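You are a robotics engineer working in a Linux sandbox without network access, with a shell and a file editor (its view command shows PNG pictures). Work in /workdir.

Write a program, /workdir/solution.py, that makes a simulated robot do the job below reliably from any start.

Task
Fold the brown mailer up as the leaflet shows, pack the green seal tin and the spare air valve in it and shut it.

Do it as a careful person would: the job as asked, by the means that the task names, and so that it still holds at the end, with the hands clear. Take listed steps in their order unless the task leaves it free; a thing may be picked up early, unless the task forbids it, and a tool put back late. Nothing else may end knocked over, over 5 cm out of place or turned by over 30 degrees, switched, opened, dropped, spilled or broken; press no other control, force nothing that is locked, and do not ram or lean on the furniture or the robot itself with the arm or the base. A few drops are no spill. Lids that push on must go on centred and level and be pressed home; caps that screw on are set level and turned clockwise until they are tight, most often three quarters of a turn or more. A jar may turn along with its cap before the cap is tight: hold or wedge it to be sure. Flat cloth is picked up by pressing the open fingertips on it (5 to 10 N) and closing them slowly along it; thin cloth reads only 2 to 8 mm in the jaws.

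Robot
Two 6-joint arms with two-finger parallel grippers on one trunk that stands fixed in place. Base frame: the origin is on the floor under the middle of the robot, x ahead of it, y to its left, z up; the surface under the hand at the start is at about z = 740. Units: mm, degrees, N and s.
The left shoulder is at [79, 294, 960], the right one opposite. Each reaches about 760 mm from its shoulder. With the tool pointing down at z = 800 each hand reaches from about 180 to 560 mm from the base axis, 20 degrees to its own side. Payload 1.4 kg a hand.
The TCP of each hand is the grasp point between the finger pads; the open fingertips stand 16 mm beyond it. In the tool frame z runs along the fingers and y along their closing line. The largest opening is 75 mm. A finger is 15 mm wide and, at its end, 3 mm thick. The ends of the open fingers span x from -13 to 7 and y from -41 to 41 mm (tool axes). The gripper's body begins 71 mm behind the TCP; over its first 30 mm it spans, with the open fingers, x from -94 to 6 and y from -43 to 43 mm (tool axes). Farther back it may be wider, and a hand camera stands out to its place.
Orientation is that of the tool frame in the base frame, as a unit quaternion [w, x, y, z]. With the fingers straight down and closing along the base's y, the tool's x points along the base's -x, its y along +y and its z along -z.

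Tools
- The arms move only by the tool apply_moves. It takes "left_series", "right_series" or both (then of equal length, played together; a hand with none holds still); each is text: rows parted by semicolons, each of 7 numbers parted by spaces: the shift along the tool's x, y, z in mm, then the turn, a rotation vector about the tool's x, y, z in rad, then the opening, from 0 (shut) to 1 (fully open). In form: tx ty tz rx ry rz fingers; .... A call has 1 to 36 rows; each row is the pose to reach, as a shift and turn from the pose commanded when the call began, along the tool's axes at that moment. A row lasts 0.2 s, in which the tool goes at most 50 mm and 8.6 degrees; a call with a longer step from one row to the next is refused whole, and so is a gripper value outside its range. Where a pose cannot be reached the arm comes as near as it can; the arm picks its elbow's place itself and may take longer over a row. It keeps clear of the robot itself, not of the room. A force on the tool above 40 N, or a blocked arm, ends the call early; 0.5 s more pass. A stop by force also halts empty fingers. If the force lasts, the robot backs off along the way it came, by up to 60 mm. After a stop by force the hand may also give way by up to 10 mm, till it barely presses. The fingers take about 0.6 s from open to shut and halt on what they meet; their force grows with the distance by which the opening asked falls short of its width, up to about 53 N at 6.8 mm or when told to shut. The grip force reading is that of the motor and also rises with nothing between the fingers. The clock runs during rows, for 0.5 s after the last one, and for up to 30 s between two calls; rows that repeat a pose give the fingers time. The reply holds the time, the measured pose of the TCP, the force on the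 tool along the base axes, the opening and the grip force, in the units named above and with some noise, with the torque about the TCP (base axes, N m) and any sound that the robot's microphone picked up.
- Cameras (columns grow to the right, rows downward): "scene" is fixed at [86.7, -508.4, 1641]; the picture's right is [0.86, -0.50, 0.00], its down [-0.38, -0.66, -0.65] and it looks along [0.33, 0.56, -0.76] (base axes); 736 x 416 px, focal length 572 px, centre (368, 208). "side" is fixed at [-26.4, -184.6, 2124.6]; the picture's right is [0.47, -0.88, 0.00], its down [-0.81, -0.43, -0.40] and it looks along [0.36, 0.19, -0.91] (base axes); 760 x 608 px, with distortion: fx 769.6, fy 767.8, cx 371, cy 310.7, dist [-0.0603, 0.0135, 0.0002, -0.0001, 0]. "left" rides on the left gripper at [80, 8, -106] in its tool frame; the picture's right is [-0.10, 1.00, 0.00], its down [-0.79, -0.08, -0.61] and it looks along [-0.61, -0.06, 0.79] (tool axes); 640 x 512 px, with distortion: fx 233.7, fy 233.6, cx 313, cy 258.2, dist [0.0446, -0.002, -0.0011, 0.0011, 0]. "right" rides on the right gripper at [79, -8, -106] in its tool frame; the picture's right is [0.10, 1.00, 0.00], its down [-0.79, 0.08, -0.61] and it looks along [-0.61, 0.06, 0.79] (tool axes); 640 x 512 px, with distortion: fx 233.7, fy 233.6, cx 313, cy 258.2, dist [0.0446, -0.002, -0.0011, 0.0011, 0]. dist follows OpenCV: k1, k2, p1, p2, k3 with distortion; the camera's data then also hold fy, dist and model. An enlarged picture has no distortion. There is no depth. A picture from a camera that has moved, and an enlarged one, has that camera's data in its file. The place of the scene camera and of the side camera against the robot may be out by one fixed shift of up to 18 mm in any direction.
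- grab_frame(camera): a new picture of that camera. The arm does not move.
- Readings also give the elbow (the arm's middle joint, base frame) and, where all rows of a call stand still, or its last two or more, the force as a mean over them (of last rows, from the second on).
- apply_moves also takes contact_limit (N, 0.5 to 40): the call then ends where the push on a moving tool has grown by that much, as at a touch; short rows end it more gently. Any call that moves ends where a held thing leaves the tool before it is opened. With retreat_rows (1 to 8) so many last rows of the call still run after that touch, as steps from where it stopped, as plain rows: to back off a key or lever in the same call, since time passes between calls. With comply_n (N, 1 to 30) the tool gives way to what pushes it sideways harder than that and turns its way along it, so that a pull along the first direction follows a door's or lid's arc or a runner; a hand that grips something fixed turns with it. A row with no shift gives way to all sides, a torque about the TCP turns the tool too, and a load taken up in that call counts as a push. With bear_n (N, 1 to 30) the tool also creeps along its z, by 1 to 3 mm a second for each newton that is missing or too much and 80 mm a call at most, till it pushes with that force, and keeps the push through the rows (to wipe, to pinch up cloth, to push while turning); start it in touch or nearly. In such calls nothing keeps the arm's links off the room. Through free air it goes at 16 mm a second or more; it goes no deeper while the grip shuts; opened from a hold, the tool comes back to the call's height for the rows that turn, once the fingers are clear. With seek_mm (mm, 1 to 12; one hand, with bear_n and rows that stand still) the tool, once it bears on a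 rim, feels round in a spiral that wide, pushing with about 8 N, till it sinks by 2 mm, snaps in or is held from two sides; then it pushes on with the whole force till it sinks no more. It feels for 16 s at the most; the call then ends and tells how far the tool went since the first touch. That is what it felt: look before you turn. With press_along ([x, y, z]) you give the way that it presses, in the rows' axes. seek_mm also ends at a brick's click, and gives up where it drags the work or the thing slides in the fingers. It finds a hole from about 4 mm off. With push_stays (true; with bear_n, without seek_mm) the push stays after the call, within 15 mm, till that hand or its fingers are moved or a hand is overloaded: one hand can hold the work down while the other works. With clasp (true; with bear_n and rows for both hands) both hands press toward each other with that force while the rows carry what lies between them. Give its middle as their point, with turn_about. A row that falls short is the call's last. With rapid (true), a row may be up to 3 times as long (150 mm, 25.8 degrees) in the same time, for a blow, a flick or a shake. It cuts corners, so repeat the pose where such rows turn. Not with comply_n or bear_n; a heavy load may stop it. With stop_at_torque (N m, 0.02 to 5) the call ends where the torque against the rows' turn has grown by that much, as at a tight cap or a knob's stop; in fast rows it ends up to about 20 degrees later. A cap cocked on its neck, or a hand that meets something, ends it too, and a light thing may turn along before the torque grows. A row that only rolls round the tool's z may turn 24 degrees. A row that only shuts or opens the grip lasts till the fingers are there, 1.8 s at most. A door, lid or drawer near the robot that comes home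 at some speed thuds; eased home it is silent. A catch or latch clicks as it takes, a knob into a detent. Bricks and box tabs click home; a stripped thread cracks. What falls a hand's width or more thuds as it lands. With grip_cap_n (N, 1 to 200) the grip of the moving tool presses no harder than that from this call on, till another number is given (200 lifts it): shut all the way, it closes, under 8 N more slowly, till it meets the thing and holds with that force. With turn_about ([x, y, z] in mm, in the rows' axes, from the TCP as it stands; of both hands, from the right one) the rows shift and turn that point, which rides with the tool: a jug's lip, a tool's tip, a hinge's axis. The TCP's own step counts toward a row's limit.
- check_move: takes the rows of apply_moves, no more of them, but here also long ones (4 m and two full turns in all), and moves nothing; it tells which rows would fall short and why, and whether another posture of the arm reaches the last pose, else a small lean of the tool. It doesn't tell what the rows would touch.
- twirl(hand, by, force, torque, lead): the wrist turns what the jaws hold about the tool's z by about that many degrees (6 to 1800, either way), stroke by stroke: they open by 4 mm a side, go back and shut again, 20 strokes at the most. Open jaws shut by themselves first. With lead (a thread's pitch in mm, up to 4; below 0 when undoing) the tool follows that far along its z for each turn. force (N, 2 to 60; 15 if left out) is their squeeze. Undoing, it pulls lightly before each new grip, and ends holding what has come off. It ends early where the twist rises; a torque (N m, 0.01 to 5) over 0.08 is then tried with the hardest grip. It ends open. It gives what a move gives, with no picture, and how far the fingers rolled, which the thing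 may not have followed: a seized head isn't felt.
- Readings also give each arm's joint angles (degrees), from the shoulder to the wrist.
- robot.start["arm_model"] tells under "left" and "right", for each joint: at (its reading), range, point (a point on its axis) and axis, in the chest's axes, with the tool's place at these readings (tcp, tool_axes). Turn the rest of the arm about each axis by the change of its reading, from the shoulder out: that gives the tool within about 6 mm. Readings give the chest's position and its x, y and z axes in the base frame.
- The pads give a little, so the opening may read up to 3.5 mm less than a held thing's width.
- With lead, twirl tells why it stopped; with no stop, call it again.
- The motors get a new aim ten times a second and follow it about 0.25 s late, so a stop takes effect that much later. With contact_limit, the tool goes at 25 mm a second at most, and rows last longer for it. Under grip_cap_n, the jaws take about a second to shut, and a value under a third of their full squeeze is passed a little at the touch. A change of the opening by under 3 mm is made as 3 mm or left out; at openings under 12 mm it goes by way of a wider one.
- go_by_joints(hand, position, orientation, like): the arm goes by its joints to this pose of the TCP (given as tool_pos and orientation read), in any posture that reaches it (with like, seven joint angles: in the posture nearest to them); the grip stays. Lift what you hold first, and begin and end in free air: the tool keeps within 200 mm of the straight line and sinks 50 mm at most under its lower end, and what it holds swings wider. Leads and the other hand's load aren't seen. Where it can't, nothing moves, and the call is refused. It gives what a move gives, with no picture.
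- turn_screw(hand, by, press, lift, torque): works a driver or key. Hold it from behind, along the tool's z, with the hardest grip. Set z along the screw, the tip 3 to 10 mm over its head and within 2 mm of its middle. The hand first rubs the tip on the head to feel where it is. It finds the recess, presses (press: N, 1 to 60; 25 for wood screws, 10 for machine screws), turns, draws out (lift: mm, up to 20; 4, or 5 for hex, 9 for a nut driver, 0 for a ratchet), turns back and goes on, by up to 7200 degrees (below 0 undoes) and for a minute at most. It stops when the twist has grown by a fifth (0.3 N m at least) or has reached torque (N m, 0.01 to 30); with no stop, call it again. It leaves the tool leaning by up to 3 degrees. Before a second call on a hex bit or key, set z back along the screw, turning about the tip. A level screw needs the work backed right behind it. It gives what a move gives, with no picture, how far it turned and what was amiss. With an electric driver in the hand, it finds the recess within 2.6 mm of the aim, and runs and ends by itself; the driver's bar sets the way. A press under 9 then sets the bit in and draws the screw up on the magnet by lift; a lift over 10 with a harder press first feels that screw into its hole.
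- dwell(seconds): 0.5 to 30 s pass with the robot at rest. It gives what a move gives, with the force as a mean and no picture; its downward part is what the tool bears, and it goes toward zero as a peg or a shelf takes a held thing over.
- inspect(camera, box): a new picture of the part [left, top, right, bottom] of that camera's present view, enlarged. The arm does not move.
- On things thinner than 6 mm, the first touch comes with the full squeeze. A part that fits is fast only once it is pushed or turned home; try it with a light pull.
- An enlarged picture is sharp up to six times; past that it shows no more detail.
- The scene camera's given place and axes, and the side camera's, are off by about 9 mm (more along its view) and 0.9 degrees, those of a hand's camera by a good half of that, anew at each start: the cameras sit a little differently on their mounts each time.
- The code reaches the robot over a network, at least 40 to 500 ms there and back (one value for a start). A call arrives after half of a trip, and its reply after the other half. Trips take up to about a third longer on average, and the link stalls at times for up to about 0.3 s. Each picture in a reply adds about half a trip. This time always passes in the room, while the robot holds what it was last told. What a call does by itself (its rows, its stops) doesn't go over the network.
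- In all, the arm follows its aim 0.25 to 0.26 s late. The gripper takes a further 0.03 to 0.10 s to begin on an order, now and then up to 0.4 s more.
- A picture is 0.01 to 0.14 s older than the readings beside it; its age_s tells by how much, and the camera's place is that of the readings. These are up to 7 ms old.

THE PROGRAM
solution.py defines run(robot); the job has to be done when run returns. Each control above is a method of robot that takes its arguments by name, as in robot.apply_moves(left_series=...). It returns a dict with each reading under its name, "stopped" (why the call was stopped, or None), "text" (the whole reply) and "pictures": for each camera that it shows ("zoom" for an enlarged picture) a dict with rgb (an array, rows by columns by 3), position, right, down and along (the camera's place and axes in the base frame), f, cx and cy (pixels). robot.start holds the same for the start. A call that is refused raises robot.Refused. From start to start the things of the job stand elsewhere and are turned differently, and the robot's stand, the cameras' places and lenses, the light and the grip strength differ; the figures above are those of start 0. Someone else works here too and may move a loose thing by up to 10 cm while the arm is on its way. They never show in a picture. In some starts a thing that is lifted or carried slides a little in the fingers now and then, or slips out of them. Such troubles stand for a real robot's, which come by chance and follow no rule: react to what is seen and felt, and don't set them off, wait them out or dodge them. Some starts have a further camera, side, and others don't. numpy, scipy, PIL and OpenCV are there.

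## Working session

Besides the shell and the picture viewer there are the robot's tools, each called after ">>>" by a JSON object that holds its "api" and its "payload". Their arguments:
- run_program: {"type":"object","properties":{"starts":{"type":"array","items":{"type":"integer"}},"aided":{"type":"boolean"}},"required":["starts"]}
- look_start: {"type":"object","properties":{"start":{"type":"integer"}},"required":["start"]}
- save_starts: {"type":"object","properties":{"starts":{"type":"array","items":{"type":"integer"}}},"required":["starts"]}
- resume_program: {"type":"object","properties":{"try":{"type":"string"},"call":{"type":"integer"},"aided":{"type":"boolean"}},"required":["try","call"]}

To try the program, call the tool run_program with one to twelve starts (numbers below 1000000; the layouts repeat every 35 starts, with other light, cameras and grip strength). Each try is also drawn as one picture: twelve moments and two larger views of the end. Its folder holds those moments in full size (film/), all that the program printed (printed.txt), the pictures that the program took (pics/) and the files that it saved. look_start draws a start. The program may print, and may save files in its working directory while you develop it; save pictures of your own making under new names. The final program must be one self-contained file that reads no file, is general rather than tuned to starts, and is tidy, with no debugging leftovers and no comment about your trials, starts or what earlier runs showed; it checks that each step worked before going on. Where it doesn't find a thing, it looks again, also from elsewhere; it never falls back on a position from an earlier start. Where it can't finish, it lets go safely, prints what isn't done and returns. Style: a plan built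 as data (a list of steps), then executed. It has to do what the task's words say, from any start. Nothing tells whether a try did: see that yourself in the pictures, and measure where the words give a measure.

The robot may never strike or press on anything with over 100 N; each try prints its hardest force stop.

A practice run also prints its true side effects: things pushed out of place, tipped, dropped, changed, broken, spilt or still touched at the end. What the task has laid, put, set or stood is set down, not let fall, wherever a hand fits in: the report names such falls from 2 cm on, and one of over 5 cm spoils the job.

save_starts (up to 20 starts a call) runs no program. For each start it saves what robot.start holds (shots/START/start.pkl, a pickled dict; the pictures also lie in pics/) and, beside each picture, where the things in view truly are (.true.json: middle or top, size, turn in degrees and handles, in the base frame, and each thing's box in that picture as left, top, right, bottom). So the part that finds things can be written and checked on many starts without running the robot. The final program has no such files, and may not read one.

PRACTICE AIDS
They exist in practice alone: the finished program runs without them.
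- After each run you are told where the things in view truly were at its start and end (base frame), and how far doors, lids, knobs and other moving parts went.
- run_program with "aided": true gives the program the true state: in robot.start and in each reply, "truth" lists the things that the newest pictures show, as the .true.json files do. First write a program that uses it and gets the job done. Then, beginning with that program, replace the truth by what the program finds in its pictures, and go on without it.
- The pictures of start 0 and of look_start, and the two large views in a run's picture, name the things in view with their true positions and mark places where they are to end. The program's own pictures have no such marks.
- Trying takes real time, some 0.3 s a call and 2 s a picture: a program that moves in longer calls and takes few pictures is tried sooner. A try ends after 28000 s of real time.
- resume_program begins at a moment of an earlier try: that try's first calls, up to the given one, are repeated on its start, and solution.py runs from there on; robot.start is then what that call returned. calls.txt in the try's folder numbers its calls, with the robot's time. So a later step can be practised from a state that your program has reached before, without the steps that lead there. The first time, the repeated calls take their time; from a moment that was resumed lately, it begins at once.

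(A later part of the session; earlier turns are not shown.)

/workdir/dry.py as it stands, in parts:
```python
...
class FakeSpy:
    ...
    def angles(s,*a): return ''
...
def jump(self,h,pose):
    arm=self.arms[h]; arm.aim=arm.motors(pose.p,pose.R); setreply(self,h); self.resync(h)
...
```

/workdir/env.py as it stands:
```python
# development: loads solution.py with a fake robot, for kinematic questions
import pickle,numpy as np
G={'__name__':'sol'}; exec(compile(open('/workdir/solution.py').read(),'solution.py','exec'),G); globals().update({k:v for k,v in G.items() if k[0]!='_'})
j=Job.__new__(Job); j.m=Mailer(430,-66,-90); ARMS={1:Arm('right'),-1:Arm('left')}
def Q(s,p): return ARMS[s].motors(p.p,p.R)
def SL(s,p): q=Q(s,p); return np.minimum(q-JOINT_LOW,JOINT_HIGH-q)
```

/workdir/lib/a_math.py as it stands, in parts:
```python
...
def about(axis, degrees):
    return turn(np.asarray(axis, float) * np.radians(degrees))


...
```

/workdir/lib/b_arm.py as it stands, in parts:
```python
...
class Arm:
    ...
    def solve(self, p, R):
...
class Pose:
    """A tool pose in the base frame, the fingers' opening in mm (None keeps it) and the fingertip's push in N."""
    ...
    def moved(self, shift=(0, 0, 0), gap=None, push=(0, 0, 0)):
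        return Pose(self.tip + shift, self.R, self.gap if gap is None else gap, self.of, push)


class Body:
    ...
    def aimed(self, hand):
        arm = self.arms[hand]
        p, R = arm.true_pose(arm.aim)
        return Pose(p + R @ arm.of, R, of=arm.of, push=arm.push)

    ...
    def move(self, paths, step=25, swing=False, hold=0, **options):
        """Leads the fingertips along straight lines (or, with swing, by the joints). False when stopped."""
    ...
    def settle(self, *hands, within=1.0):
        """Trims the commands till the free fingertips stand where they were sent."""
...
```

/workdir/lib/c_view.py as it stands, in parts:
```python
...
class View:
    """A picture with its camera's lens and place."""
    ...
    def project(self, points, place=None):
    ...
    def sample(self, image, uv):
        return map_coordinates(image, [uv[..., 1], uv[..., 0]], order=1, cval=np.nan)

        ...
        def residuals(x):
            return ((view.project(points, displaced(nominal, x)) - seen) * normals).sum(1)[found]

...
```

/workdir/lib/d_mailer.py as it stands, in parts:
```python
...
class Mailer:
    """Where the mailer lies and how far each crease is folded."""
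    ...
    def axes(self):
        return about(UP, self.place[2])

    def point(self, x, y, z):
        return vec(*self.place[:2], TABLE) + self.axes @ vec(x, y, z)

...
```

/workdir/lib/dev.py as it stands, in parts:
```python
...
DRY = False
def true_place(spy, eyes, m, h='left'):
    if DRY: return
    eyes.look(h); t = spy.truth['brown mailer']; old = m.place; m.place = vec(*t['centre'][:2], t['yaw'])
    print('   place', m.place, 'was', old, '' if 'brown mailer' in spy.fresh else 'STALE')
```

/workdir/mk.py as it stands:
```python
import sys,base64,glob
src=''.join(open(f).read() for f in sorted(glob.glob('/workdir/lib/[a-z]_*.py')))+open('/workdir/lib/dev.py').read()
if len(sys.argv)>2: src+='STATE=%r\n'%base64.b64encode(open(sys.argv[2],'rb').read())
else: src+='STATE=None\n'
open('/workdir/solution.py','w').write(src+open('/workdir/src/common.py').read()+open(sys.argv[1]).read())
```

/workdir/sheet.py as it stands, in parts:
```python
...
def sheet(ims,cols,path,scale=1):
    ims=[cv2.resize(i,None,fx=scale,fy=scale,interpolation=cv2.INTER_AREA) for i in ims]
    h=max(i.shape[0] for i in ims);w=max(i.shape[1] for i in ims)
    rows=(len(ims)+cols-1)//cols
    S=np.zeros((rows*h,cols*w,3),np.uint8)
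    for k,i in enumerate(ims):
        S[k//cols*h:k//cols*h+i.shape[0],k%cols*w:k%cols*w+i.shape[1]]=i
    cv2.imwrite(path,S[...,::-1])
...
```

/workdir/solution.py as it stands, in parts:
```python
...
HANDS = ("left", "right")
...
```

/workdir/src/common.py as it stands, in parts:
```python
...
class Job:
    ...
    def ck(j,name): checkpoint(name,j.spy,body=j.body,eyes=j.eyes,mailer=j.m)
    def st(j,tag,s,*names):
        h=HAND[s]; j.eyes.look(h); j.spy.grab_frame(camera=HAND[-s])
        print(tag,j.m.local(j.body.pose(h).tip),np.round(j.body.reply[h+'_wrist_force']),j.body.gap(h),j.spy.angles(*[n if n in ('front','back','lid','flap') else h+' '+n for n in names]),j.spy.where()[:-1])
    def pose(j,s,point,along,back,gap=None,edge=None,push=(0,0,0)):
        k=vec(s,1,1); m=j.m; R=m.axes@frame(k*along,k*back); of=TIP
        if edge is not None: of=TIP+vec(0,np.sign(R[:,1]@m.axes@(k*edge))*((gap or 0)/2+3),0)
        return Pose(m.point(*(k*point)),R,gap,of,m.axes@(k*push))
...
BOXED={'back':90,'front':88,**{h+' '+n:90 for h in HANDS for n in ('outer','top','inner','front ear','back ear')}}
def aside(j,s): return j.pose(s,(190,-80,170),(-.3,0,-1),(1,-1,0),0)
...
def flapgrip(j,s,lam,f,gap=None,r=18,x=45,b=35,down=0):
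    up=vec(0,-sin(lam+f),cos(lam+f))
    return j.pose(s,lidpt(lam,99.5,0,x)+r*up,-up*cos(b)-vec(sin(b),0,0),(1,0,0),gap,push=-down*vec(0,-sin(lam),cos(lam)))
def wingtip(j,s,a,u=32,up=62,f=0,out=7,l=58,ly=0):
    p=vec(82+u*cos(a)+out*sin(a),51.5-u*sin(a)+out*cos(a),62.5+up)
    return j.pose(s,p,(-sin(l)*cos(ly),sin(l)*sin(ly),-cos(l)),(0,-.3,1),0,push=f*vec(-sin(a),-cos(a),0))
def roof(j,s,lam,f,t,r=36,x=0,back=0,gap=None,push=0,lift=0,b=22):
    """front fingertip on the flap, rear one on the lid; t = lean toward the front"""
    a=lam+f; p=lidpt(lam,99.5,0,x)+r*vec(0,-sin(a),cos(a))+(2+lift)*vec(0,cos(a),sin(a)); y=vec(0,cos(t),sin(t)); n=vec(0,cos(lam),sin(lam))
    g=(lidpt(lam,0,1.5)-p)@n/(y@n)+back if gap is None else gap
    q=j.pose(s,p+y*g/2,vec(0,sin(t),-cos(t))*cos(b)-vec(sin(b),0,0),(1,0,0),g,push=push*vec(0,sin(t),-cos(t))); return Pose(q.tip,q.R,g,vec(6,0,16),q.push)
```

```bash
cd /workdir; cat > src/x28.py <<'EOF'
def run(robot):
    j=Job(robot); b,m,spy=j.body,j.m,j.spy; m.angles.update(BOXED); m.angles.update({'right wing':92,'left wing':92,'flap':45})
    W=('wing','lid','flap'); s=1; h,o='right','left'
    if DRY: b.jump('left',wingtip(j,-1,50,u=80)); b.jump('right',flapgrip(j,1,0,50,24,r=80,x=62,b=30))
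    R=lambda *a,**k: roof(j,s,*a,b=32,r=38,x=5,**k)
    b.move({h:R(0,46,0,gap=44,lift=25),o:aside(j,-1)},step=25,swing=True); b.move({h:R(0,46,0,gap=44,lift=4)},step=10); b.settle(h)
    for lam,f,t,k in ((2,68,0,dict(gap=46)),(4,88,0,dict(gap=48)),(8,105,0,dict(back=3)),(14,120,-2,{})):
        b.move({h:R(lam,f,t,push=4,**k)},step=6); m.angles.update(lid=lam,flap=f); j.st((lam,f),s,*W)
    j.ck('wedge'); p=b.aimed(h); c=m.point(0,51.5,62.5)
    def at(lam,gap=None,f=3): T=about(m.axes[:,0],lam-14); return Pose(c+T@(p.tip-c),T@p.R,gap,p.of,(0,0,-f))
    for L in ((22,30),(38,46),(54,60),(66,72)):
        b.move({h:[at(l) for l in L]},step=6); m.angles.update(lid=L[-1]); j.st(L[-1],s,*W)
    j.ck('entered')
    b.move({h:at(72,60)},hold=2); j.st('open',s,*W)
    b.move({h:at(72,60).moved((0,0,50))},step=15); true_place(spy,j.eyes,m); j.st('off',s,*W)
    P=lambda z,f=0,y=-28: j.pose(s,(0,y,z),(-.4,.2,-1),(1,-1,0),0,push=(0,0,-f))
    b.move({h:P(125)},step=20,swing=True); b.move({h:[P(66,4),P(63,12)]},step=6,hold=2); j.st('press',s,*W)
    b.move({h:P(130)},step=15); spy.dwell(seconds=5); j.st('end',s,*W); b.move({h:aside(j,1)},step=25,swing=True); j.st('end',s,*W)
EOF
python3 mk.py src/x28.py runs/070_start17/ck_flap.pkl && python3 dry.py 450 -58 -94 | grep -E "J|panel|time"
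```

```text
dry time 29.6
```

>>> {"api": "resume_program", "payload": {"try": "070_start17", "call": 375, "aided": true}}

```text
start 17: the program ran to its end; ended at 642 s after 48 calls; force stops 0; side effects: none; picture: runs/071_start17/film.png
truly, at the start (base frame, mm): brown mailer middle [478.0, 32.0, 741.0], turned -171.0 degrees; green seal tin middle [373.0, 213.0, 748.0], turned -3.0 degrees; brown mailer inside top [479.0, 28.0, 743.0], turned -171.0 degrees; spare air valve middle [382.0, -257.0, 749.0], turned 108.0 degrees; brown mailer right front ear middle [355.0, 95.0, 741.0], turned to -0.0 degrees (shut 90.0, open 0.0); brown mailer right lid wing middle [400.0, -144.0, 741.0], turned to 0.0 degrees (shut 90.0, open 0.0); brown mailer right back ear middle [379.0, -64.0, 741.0], turned to 0.0 degrees (shut 90.0, open 0.0); brown mailer front wall middle [466.0, 113.0, 741.0], turned to 0.0 degrees (shut 90.0, open 0.0); brown mailer right inner wall middle [290.0, 3.0, 741.0], turned to -0.0 degrees (shut 90.0, open 0.0); brown mailer right wall top middle [322.0, 8.0, 741.0], turned to -0.0 degrees (shut 90.0, open 0.0); brown mailer right outer wall middle [356.0, 13.0, 741.0], turned to -0.0 degrees (shut 90.0, open 0.0); brown mailer lid middle [503.0, -128.0, 741.0], turned to -0.0 degrees (shut 90.0, open 0.0); brown mailer back wall middle [491.0, -49.0, 741.0], turned to -0.0 degrees (shut 90.0, open 0.0); brown mailer tuck flap middle [515.0, -204.0, 741.0], turned to -0.0 degrees (shut 90.0, open 0.0); brown mailer left front ear middle [577.0, 129.0, 741.0], turned to -0.0 degrees (shut 90.0, open 0.0); brown mailer left outer wall middle [601.0, 51.0, 741.0], turned to -0.0 degrees (shut 90.0, open 0.0)
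truly, at the end (base frame, mm): brown mailer middle [463.0, -58.0, 741.0], turned -94.0 degrees; green seal tin middle [449.0, -34.0, 751.0], turned -7.0 degrees; brown mailer right wall top middle [458.0, -148.0, 803.0], turned to 86.4 degrees (shut 90.0, open 0.0); brown mailer left wall top middle [469.0, 32.0, 803.0], turned to 86.2 degrees (shut 90.0, open 0.0); brown mailer right outer wall middle [458.0, -151.0, 772.0], turned to 89.6 degrees (shut 90.0, open 0.0); brown mailer right inner wall middle [458.0, -144.0, 773.0], turned to 92.9 degrees (shut 90.0, open 0.0); brown mailer right lid wing middle [460.0, -139.0, 778.0], turned to 92.4 degrees (shut 90.0, open 0.0); brown mailer left outer wall middle [469.0, 35.0, 772.0], turned to 89.6 degrees (shut 90.0, open 0.0); brown mailer left inner wall middle [469.0, 28.0, 773.0], turned to 93.1 degrees (shut 90.0, open 0.0); brown mailer left lid wing middle [470.0, 22.0, 778.0], turned to 93.8 degrees (shut 90.0, open 0.0); brown mailer lid middle [464.0, -58.0, 800.0], turned to 91.5 degrees (shut 90.0, open 0.0); brown mailer front wall middle [411.0, -55.0, 772.0], turned to 89.2 degrees (shut 90.0, open 0.0); brown mailer tuck flap middle [415.0, -55.0, 771.0], turned to 88.1 degrees (shut 90.0, open 0.0); brown mailer back wall middle [514.0, -61.0, 772.0], turned to 91.2 degrees (shut 90.0, open 0.0); leaflet middle [686.0, 459.0, 873.0], turned -91.0 degrees
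truly, parts that move: brown mailer right front ear turns from 90 (shut) to 0 (open) degrees: -0 at the start, -0 to 89.5 on the way, 89.4 at the end; brown mailer right lid wing turns from 90 (shut) to 0 (open) degrees: 0 at the start, 0 to 92.5 on the way, 92.4 at the end; brown mailer right back ear turns from 90 (shut) to 0 (open) degrees: 0 at the start, 0 to 89.4 on the way, 89.4 at the end; brown mailer front wall turns from 90 (shut) to 0 (open) degrees: 0 at the start, 0 to 90.8 on the way, 89.2 at the end; brown mailer right inner wall turns from 90 (shut) to 0 (open) degrees: -0 at the start, -0 to 92.9 on the way, 92.9 at the end; brown mailer right wall top turns from 90 (shut) to 0 (open) degrees: -0 at the start, -0 to 86.5 on the way, 86.4 at the end; brown mailer right outer wall turns from 90 (shut) to 0 (open) degrees: -0 at the start, -0 to 89.6 on the way, 89.6 at the end; brown mailer lid turns from 90 (shut) to 0 (open) degrees: -0 at the start, -1 to 91.5 on the way, 91.5 at the end
(2, 68) [  8.9  31.3 169.7] [9. 2. 5.] 45.0 RW=92 lid=8 flap=63 [450.0, -58.0, 741.0] -94.
(4, 88) [  9.7  22.4 155.2] [7. 2. 6.] 48.0 RW=92 lid=13 flap=82 [450.0, -58.0, 741.0] -94.
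(8, 105) [ 10.1  14.3 141.4] [6. 2. 6.] 42.2 RW=92 lid=17 flap=103 [450.0, -58.0, 741.0] -94.
(14, 120) [  9.6   3.  125.1] [-6. -2.  6.] 36.6 RW=92 lid=27 flap=116 [451.0, -58.0, 741.0] -94.
CHECKPOINT wedge call 393
30 [ 11.4 -14.5 111. ] [4. 2. 3.] 36.8 RW=92 lid=40 flap=110 [456.0, -58.0, 741.0] -94.
46 [ 12.1 -23.6  92.5] [3. 2. 0.] 36.8 RW=92 lid=55 flap=107 [459.0, -58.0, 741.0] -94.
60 [ 11.2 -28.9  73.4] [-0.  0.  5.] 36.8 RW=92 lid=70 flap=104 [459.0, -58.0, 741.0] -94.
72 [  5.7 -26.   66.2] [-2.  0.  9.] 36.0 RW=92 lid=75 flap=102 [465.0, -57.0, 741.0] -94.
CHECKPOINT entered call 405
open [  4.5 -20.3  75.9] [-3.  0.  8.] 59.8 RW=92 lid=74 flap=102 [466.0, -57.0, 741.0] -94.
   place [463. -58. -94.] was [450. -58. -94.] 
off [  6.  -34.8 122.3] [ 1. -0. -4.] 60.2 RW=92 lid=74 flap=102 [463.0, -58.0, 741.0] -94.
press [  6. -41.  55.] [-3. -3. 28.] 0.0 RW=92 lid=92 flap=88 [463.0, -58.0, 741.0] -94.
end [  1.7 -26.9 128.4] [ 0.  0. -4.] 0.0 RW=92 lid=92 flap=88 [463.0, -58.0, 741.0] -94.
end [192.1 -83.3 168.4] [5. 1. 1.] 0.0 RW=92 lid=92 flap=88 [463.0, -58.0, 741.0] -94.
```

```bash
cd /workdir; mkdir -p old && cp -r lib src old/ 2>/dev/null; cat sheet.py; python3 - <<'EOF'
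import pickle,numpy as np,cv2
from sheet import sheet
ims=[]
for n in (0,7,10,15,19,22,23,29,32,34):
    s=pickle.load(open(f'shots/{n}/start.pkl','rb'))
    for c in ('scene','left','right'):
        im=cv2.resize(np.ascontiguousarray(s['pictures'][c]['rgb']),(320,220),interpolation=cv2.INTER_AREA); cv2.putText(im,f'{n}',(4,18),0,.6,(255,0,0),2); ims.append(im)
sheet(ims,6,'v/s.png',1)
print(s['pictures']['left'].keys(), s.keys())
EOF
```

```text
import pickle,numpy as np,cv2,sys
def sheet(ims,cols,path,scale=1):
    ims=[cv2.resize(i,None,fx=scale,fy=scale,interpolation=cv2.INTER_AREA) for i in ims]
    h=max(i.shape[0] for i in ims);w=max(i.shape[1] for i in ims)
    rows=(len(ims)+cols-1)//cols
    S=np.zeros((rows*h,cols*w,3),np.uint8)
    for k,i in enumerate(ims):
        S[k//cols*h:k//cols*h+i.shape[0],k%cols*w:k%cols*w+i.shape[1]]=i
    cv2.imwrite(path,S[...,::-1])
if __name__=='__main__':
  for cam in ['scene','side']:
    for b in range(0,35,12):
        ims=[]
        for s in range(b,min(35,b+12)):
            d=pickle.load(open(f'shots/{s}/start.pkl','rb'))
            im=d['pictures'][cam]['rgb'].copy()
            cv2.putText(im,str(s),(10,30),0,1,(255,0,0),2)
            ims.append(im)
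        sheet(ims,3 if cam=='scene' else 4,f'v/{cam}{b}.png',0.85 if cam=='scene' else 0.65)
dict_keys(['position', 'right', 'down', 'along', 'f', 'cx', 'cy', 'fy', 'dist', 'model', 'age_s', 'rgb']) dict_keys(['stopped', 'text', 'clock', 'left_tool_pos', 'left_orientation', 'left_wrist_force', 'left_torque', 'left_finger_gap', 'left_grip_force', 'left_joint angles', 'left_elbow', 'right_tool_pos', 'right_orientation', 'right_wrist_force', 'right_torque', 'right_finger_gap', 'right_grip_force', 'right_joint angles', 'right_elbow', 'chest position', 'chest axes', 'pictures', 'arm_model'])
```

View /workdir/v/s.png

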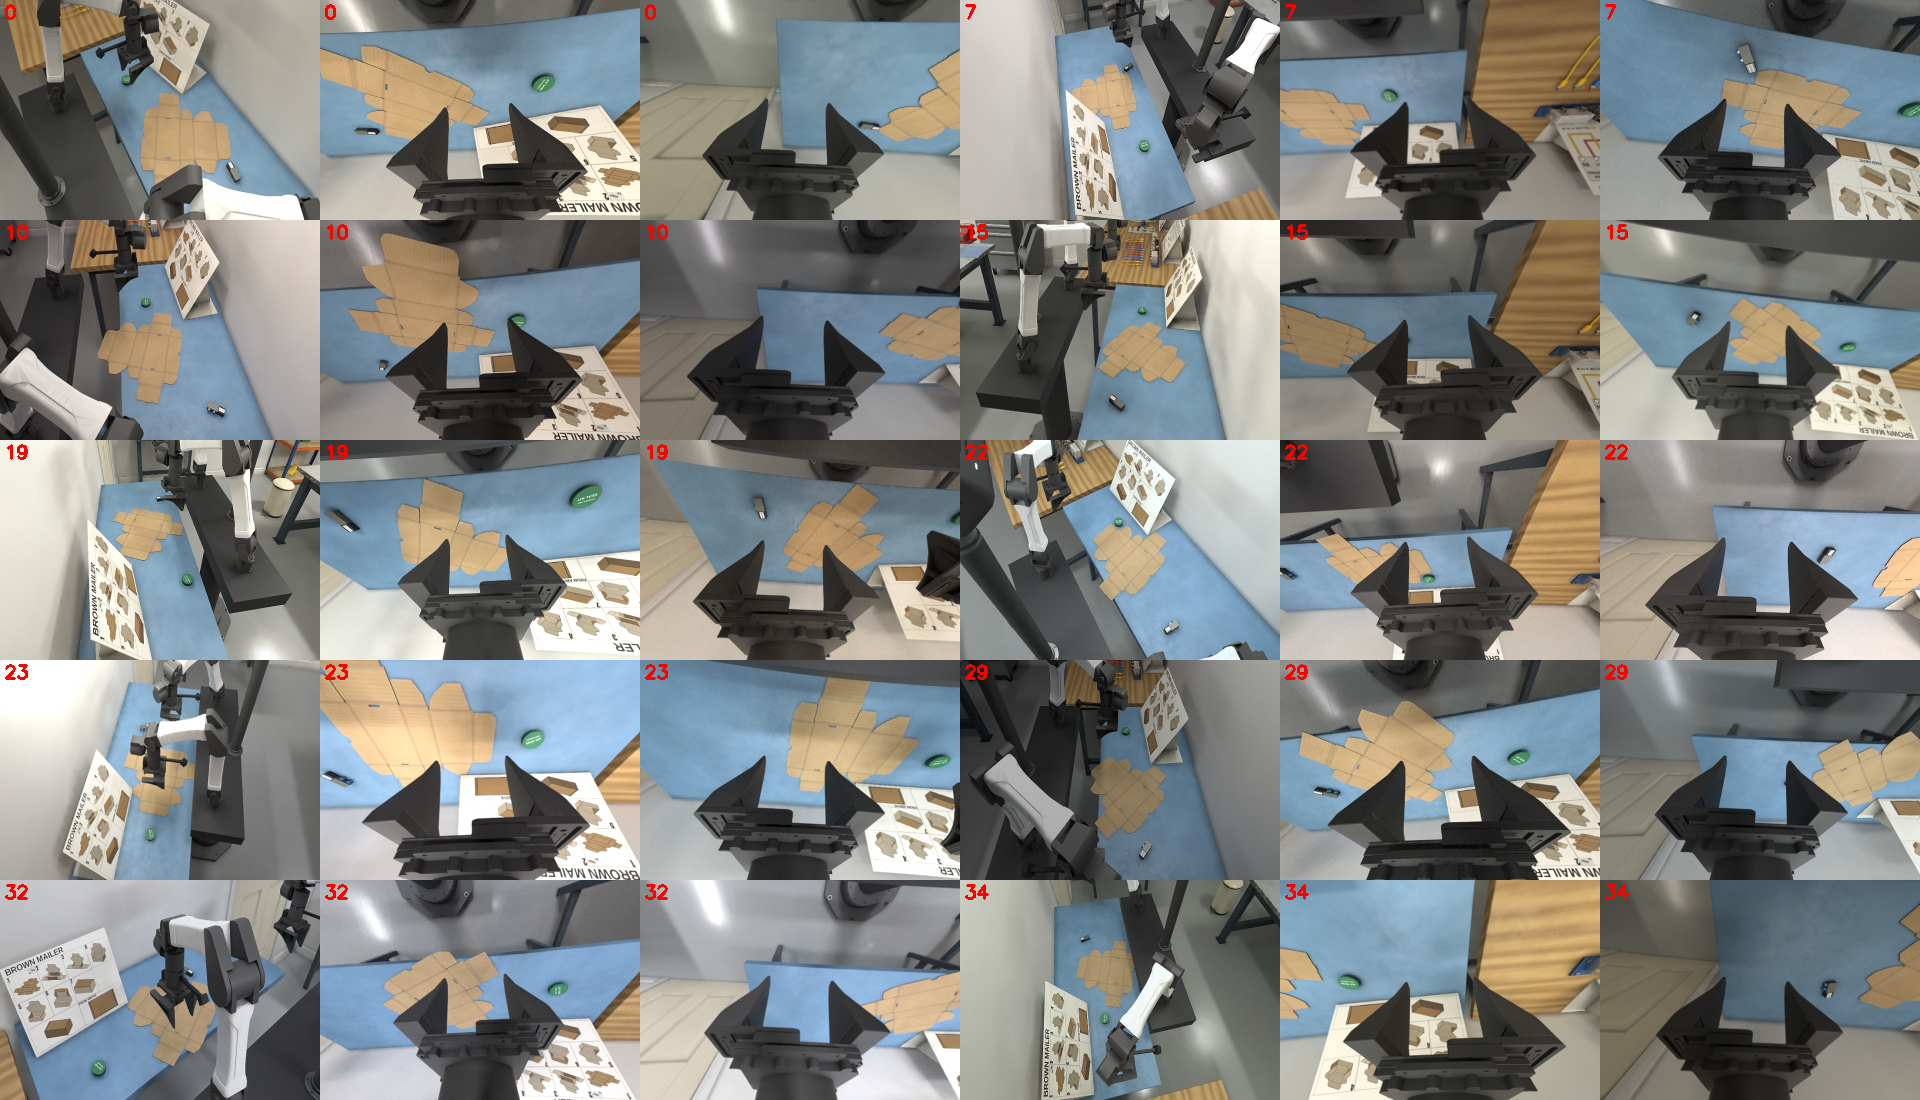

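```bash
cd /workdir; cat > col.py <<'EOF'
from env import *
import json,glob
rows=[]
for n in range(35):
    s=pickle.load(open(f'shots/{n}/start.pkl','rb')); T={}
    for f in glob.glob(f'shots/{n}/pics/*.true.json'):
        for t in json.load(open(f))['things']: T[t['name']]=t
    t=T['brown mailer']; m=Mailer(*t['centre'][:2],t['yaw'])
    for c in ('scene','left','right'):
        v=View(s['pictures'][c]); r,g,b=v.rgb.transpose(2,0,1); tint=(r-b)/(r+b+20); gr=(2*g-r-b)/(2*g+r+b+40)
        neutral=np.median(tint[440:500,280:350]) if c!='scene' else np.median(tint[abs(tint)<.1]); ng=np.median(gr[440:500,280:350]) if c!='scene' else np.median(gr[abs(tint)<.1])
        X,Y=np.meshgrid(np.arange(-70,70,8),np.arange(-80,200,8)); P=np.array([m.point(x,y,3) for x,y in zip(X.ravel(),Y.ravel())]); uv=v.project(P)
        a=v.sample(tint,uv); k=a>.1+neutral
        card=np.median(a[k]) if k.sum()>20 else np.nan; cg=np.median(v.sample(gr,uv)[k]) if k.sum()>20 else np.nan
        blue=tint[tint<neutral-.1]; tin=gr>.12
        rows.append((n,c,neutral,card,np.median(blue),ng,cg,np.median(gr[tint<neutral-.1]),np.median(gr[tin]) if tin.sum()>30 else np.nan,np.median(v.rgb.max(2)[440:500,280:350]) if c!='scene' else np.nan))
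np.set_printoptions(precision=2)
for c in ('scene','left','right'):
    A=np.array([r[2:] for r in rows if r[1]==c]); print(c,'neutral card table | green: neutral card table tin | gripper light'); print(np.nanpercentile(A,[0,10,50,90,100],axis=0))
EOF
python3 col.py
```

```text
scene neutral card table | green: neutral card table tin | gripper light
[[-0.06  0.14 -0.25 -0.    0.01 -0.    0.15   nan]
 [-0.01  0.18 -0.21 -0.    0.01  0.    0.16   nan]
 [ 0.02  0.21 -0.18  0.01  0.02  0.01  0.17   nan]
 [ 0.04  0.24 -0.15  0.01  0.03  0.02  0.19   nan]
 [ 0.07  0.26 -0.13  0.02  0.03  0.02  0.2    nan]]
left neutral card table | green: neutral card table tin | gripper light
[[-0.04  0.16 -0.24 -0.01  0.01 -0.    0.13 26.91]
 [-0.01  0.18 -0.21 -0.    0.01  0.    0.17 32.41]
 [ 0.02  0.21 -0.18  0.    0.02  0.01  0.18 42.09]
 [ 0.05  0.25 -0.15  0.01  0.02  0.02  0.19 57.17]
 [ 0.08  0.27 -0.13  0.02  0.03  0.03  0.21 60.51]]
right neutral card table | green: neutral card table tin | gripper light
[[-0.05  0.14 -0.25 -0.01  0.   -0.01  0.16 34.76]
 [-0.02  0.18 -0.21 -0.01  0.01 -0.    0.17 39.51]
 [ 0.01  0.21 -0.18  0.    0.02  0.01  0.18 48.82]
 [ 0.06  0.25 -0.14  0.01  0.02  0.02  0.19 65.14]
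 [ 0.11  0.29 -0.11  0.01  0.03  0.02  0.19 71.33]]
numpy/lib/_nanfunctions_impl.py:1617: RuntimeWarning: All-NaN slice encountered
  return fnb._ureduce(a,
```

```bash
cd /workdir; python3 - <<'EOF'
import pickle,numpy as np,glob,re
np.set_printoptions(precision=0,suppress=True,linewidth=200)
A=np.array([[*s['left_tool_pos'],*s['right_tool_pos']] for s in (pickle.load(open(f'shots/{n}/start.pkl','rb')) for n in range(35))])
print(A.min(0),A.max(0))
EOF
grep -h "STOP" runs/*/printed.txt | sed 's/[0-9.]\+/N/g' | sort | uniq -c | sort -rn | head
cat > lib/a_math.py <<'EOF'
"""Folds a flat mailer into a box with two arms, packs a tin and a valve in it and shuts it."""
from dataclasses import dataclass

import cv2
import numpy as np
from scipy.ndimage import map_coordinates
from scipy.spatial.transform import Rotation

LEFT, RIGHT = HANDS = ("left", "right")
SIDE = {LEFT: -1, RIGHT: 1}
OTHER = {LEFT: RIGHT, RIGHT: LEFT}
TABLE = 740.0
UP = np.array([0.0, 0.0, 1.0])


class Failed(Exception):
    """A step has not had its effect."""


def require(condition, complaint):
    if not condition:
        raise Failed(complaint)


# ---------------------------------------------------------------- geometry (mm, degrees)

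def vec(*values):
    return np.array(values, float)


def cos(degrees):
    return np.cos(np.radians(degrees))


def sin(degrees):
    return np.sin(np.radians(degrees))


def heading(v):
    return np.degrees(np.arctan2(v[1], v[0]))


def level(degrees):
    return vec(cos(degrees), sin(degrees), 0)


def unit(v):
    return v / np.maximum(np.linalg.norm(v, axis=-1, keepdims=True), 1e-9)


def wrap(degrees):
    return (degrees + 180.0) % 360.0 - 180.0


def turn(rotvec):
    return cv2.Rodrigues(np.asarray(rotvec, float))[0]


def about(axis, degrees):
    return turn(np.asarray(axis, float) * np.radians(degrees))


def rotvec(matrix):
    return Rotation.from_matrix(matrix).as_rotvec()


def frame(z, x):
    """Axes with the given z, and x as near to the given one as may be."""
    z, x = unit(vec(*z)), vec(*x)
    x = unit(x - z * (x @ z))
    return np.c_[x, np.cross(z, x), z]


def refine(residuals, x, mean, spread, scale, rounds=3):
    """Robust Gauss-Newton steps under a Gaussian prior; gives the estimate and its information."""
    prior = np.diag(spread ** -2.0)
    for _ in range(rounds):
        r = residuals(x)
        J = np.array([(residuals(x + 0.01 * e) - r) / 0.01 for e in np.eye(len(x))]).T
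        weight = 1 / (scale ** 2 + r ** 2)
        information = J.T @ (J * weight[:, None]) + prior
        x = x - np.linalg.solve(information, J.T @ (weight * r) + prior @ (x - mean))
    return x, information


EOF
python3 - <<'EOF'
s=open('/workdir/old/lib/b_arm.py').read()
if not s.startswith('# ---'): print(repr(s[:100]))
EOF
tail -5 old/lib/a_math.py; head -5 old/lib/b_arm.py
```

```text
[ 196.    0.  952.  203. -516.  950.] [ 374.  580. 1022.  368.  -22. 1030.]
      9    STOP N stopped in row N (right hand): the force on the tool passed its limit at N N (the readings are from after the
      4    STOP N stopped in row N (right hand): the force on the tool passed its limit at N N (the readings are from after th
      4    STOP N stopped in row N (left hand): the force on the tool passed its limit at N N (the readings are from after the 
      2    STOP N stopped in row N (right hand): the held thing left the tool; the commanded pose is now the measured one
      2    STOP N stopped in row N (left hand): the arm was blocked (forearm on something outside); the commanded pose is now th
    z, x = unit(vec(*z)), vec(*x)
    x = unit(x - z * (x @ z))
    return np.c_[x, np.cross(z, x), z]


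# ---------------------------------------------------------------- the arms

UPPER_ARM, FOREARM, WRIST_LINK, SHOULDER_OFFSET, ELBOW_BEND = 264.0, 252.2, 74.1, 20.0, 13.8
WRIST_IN_TOOL = vec(-44, 0, -166.2)
TIP = vec(-1, 0, 16)
```

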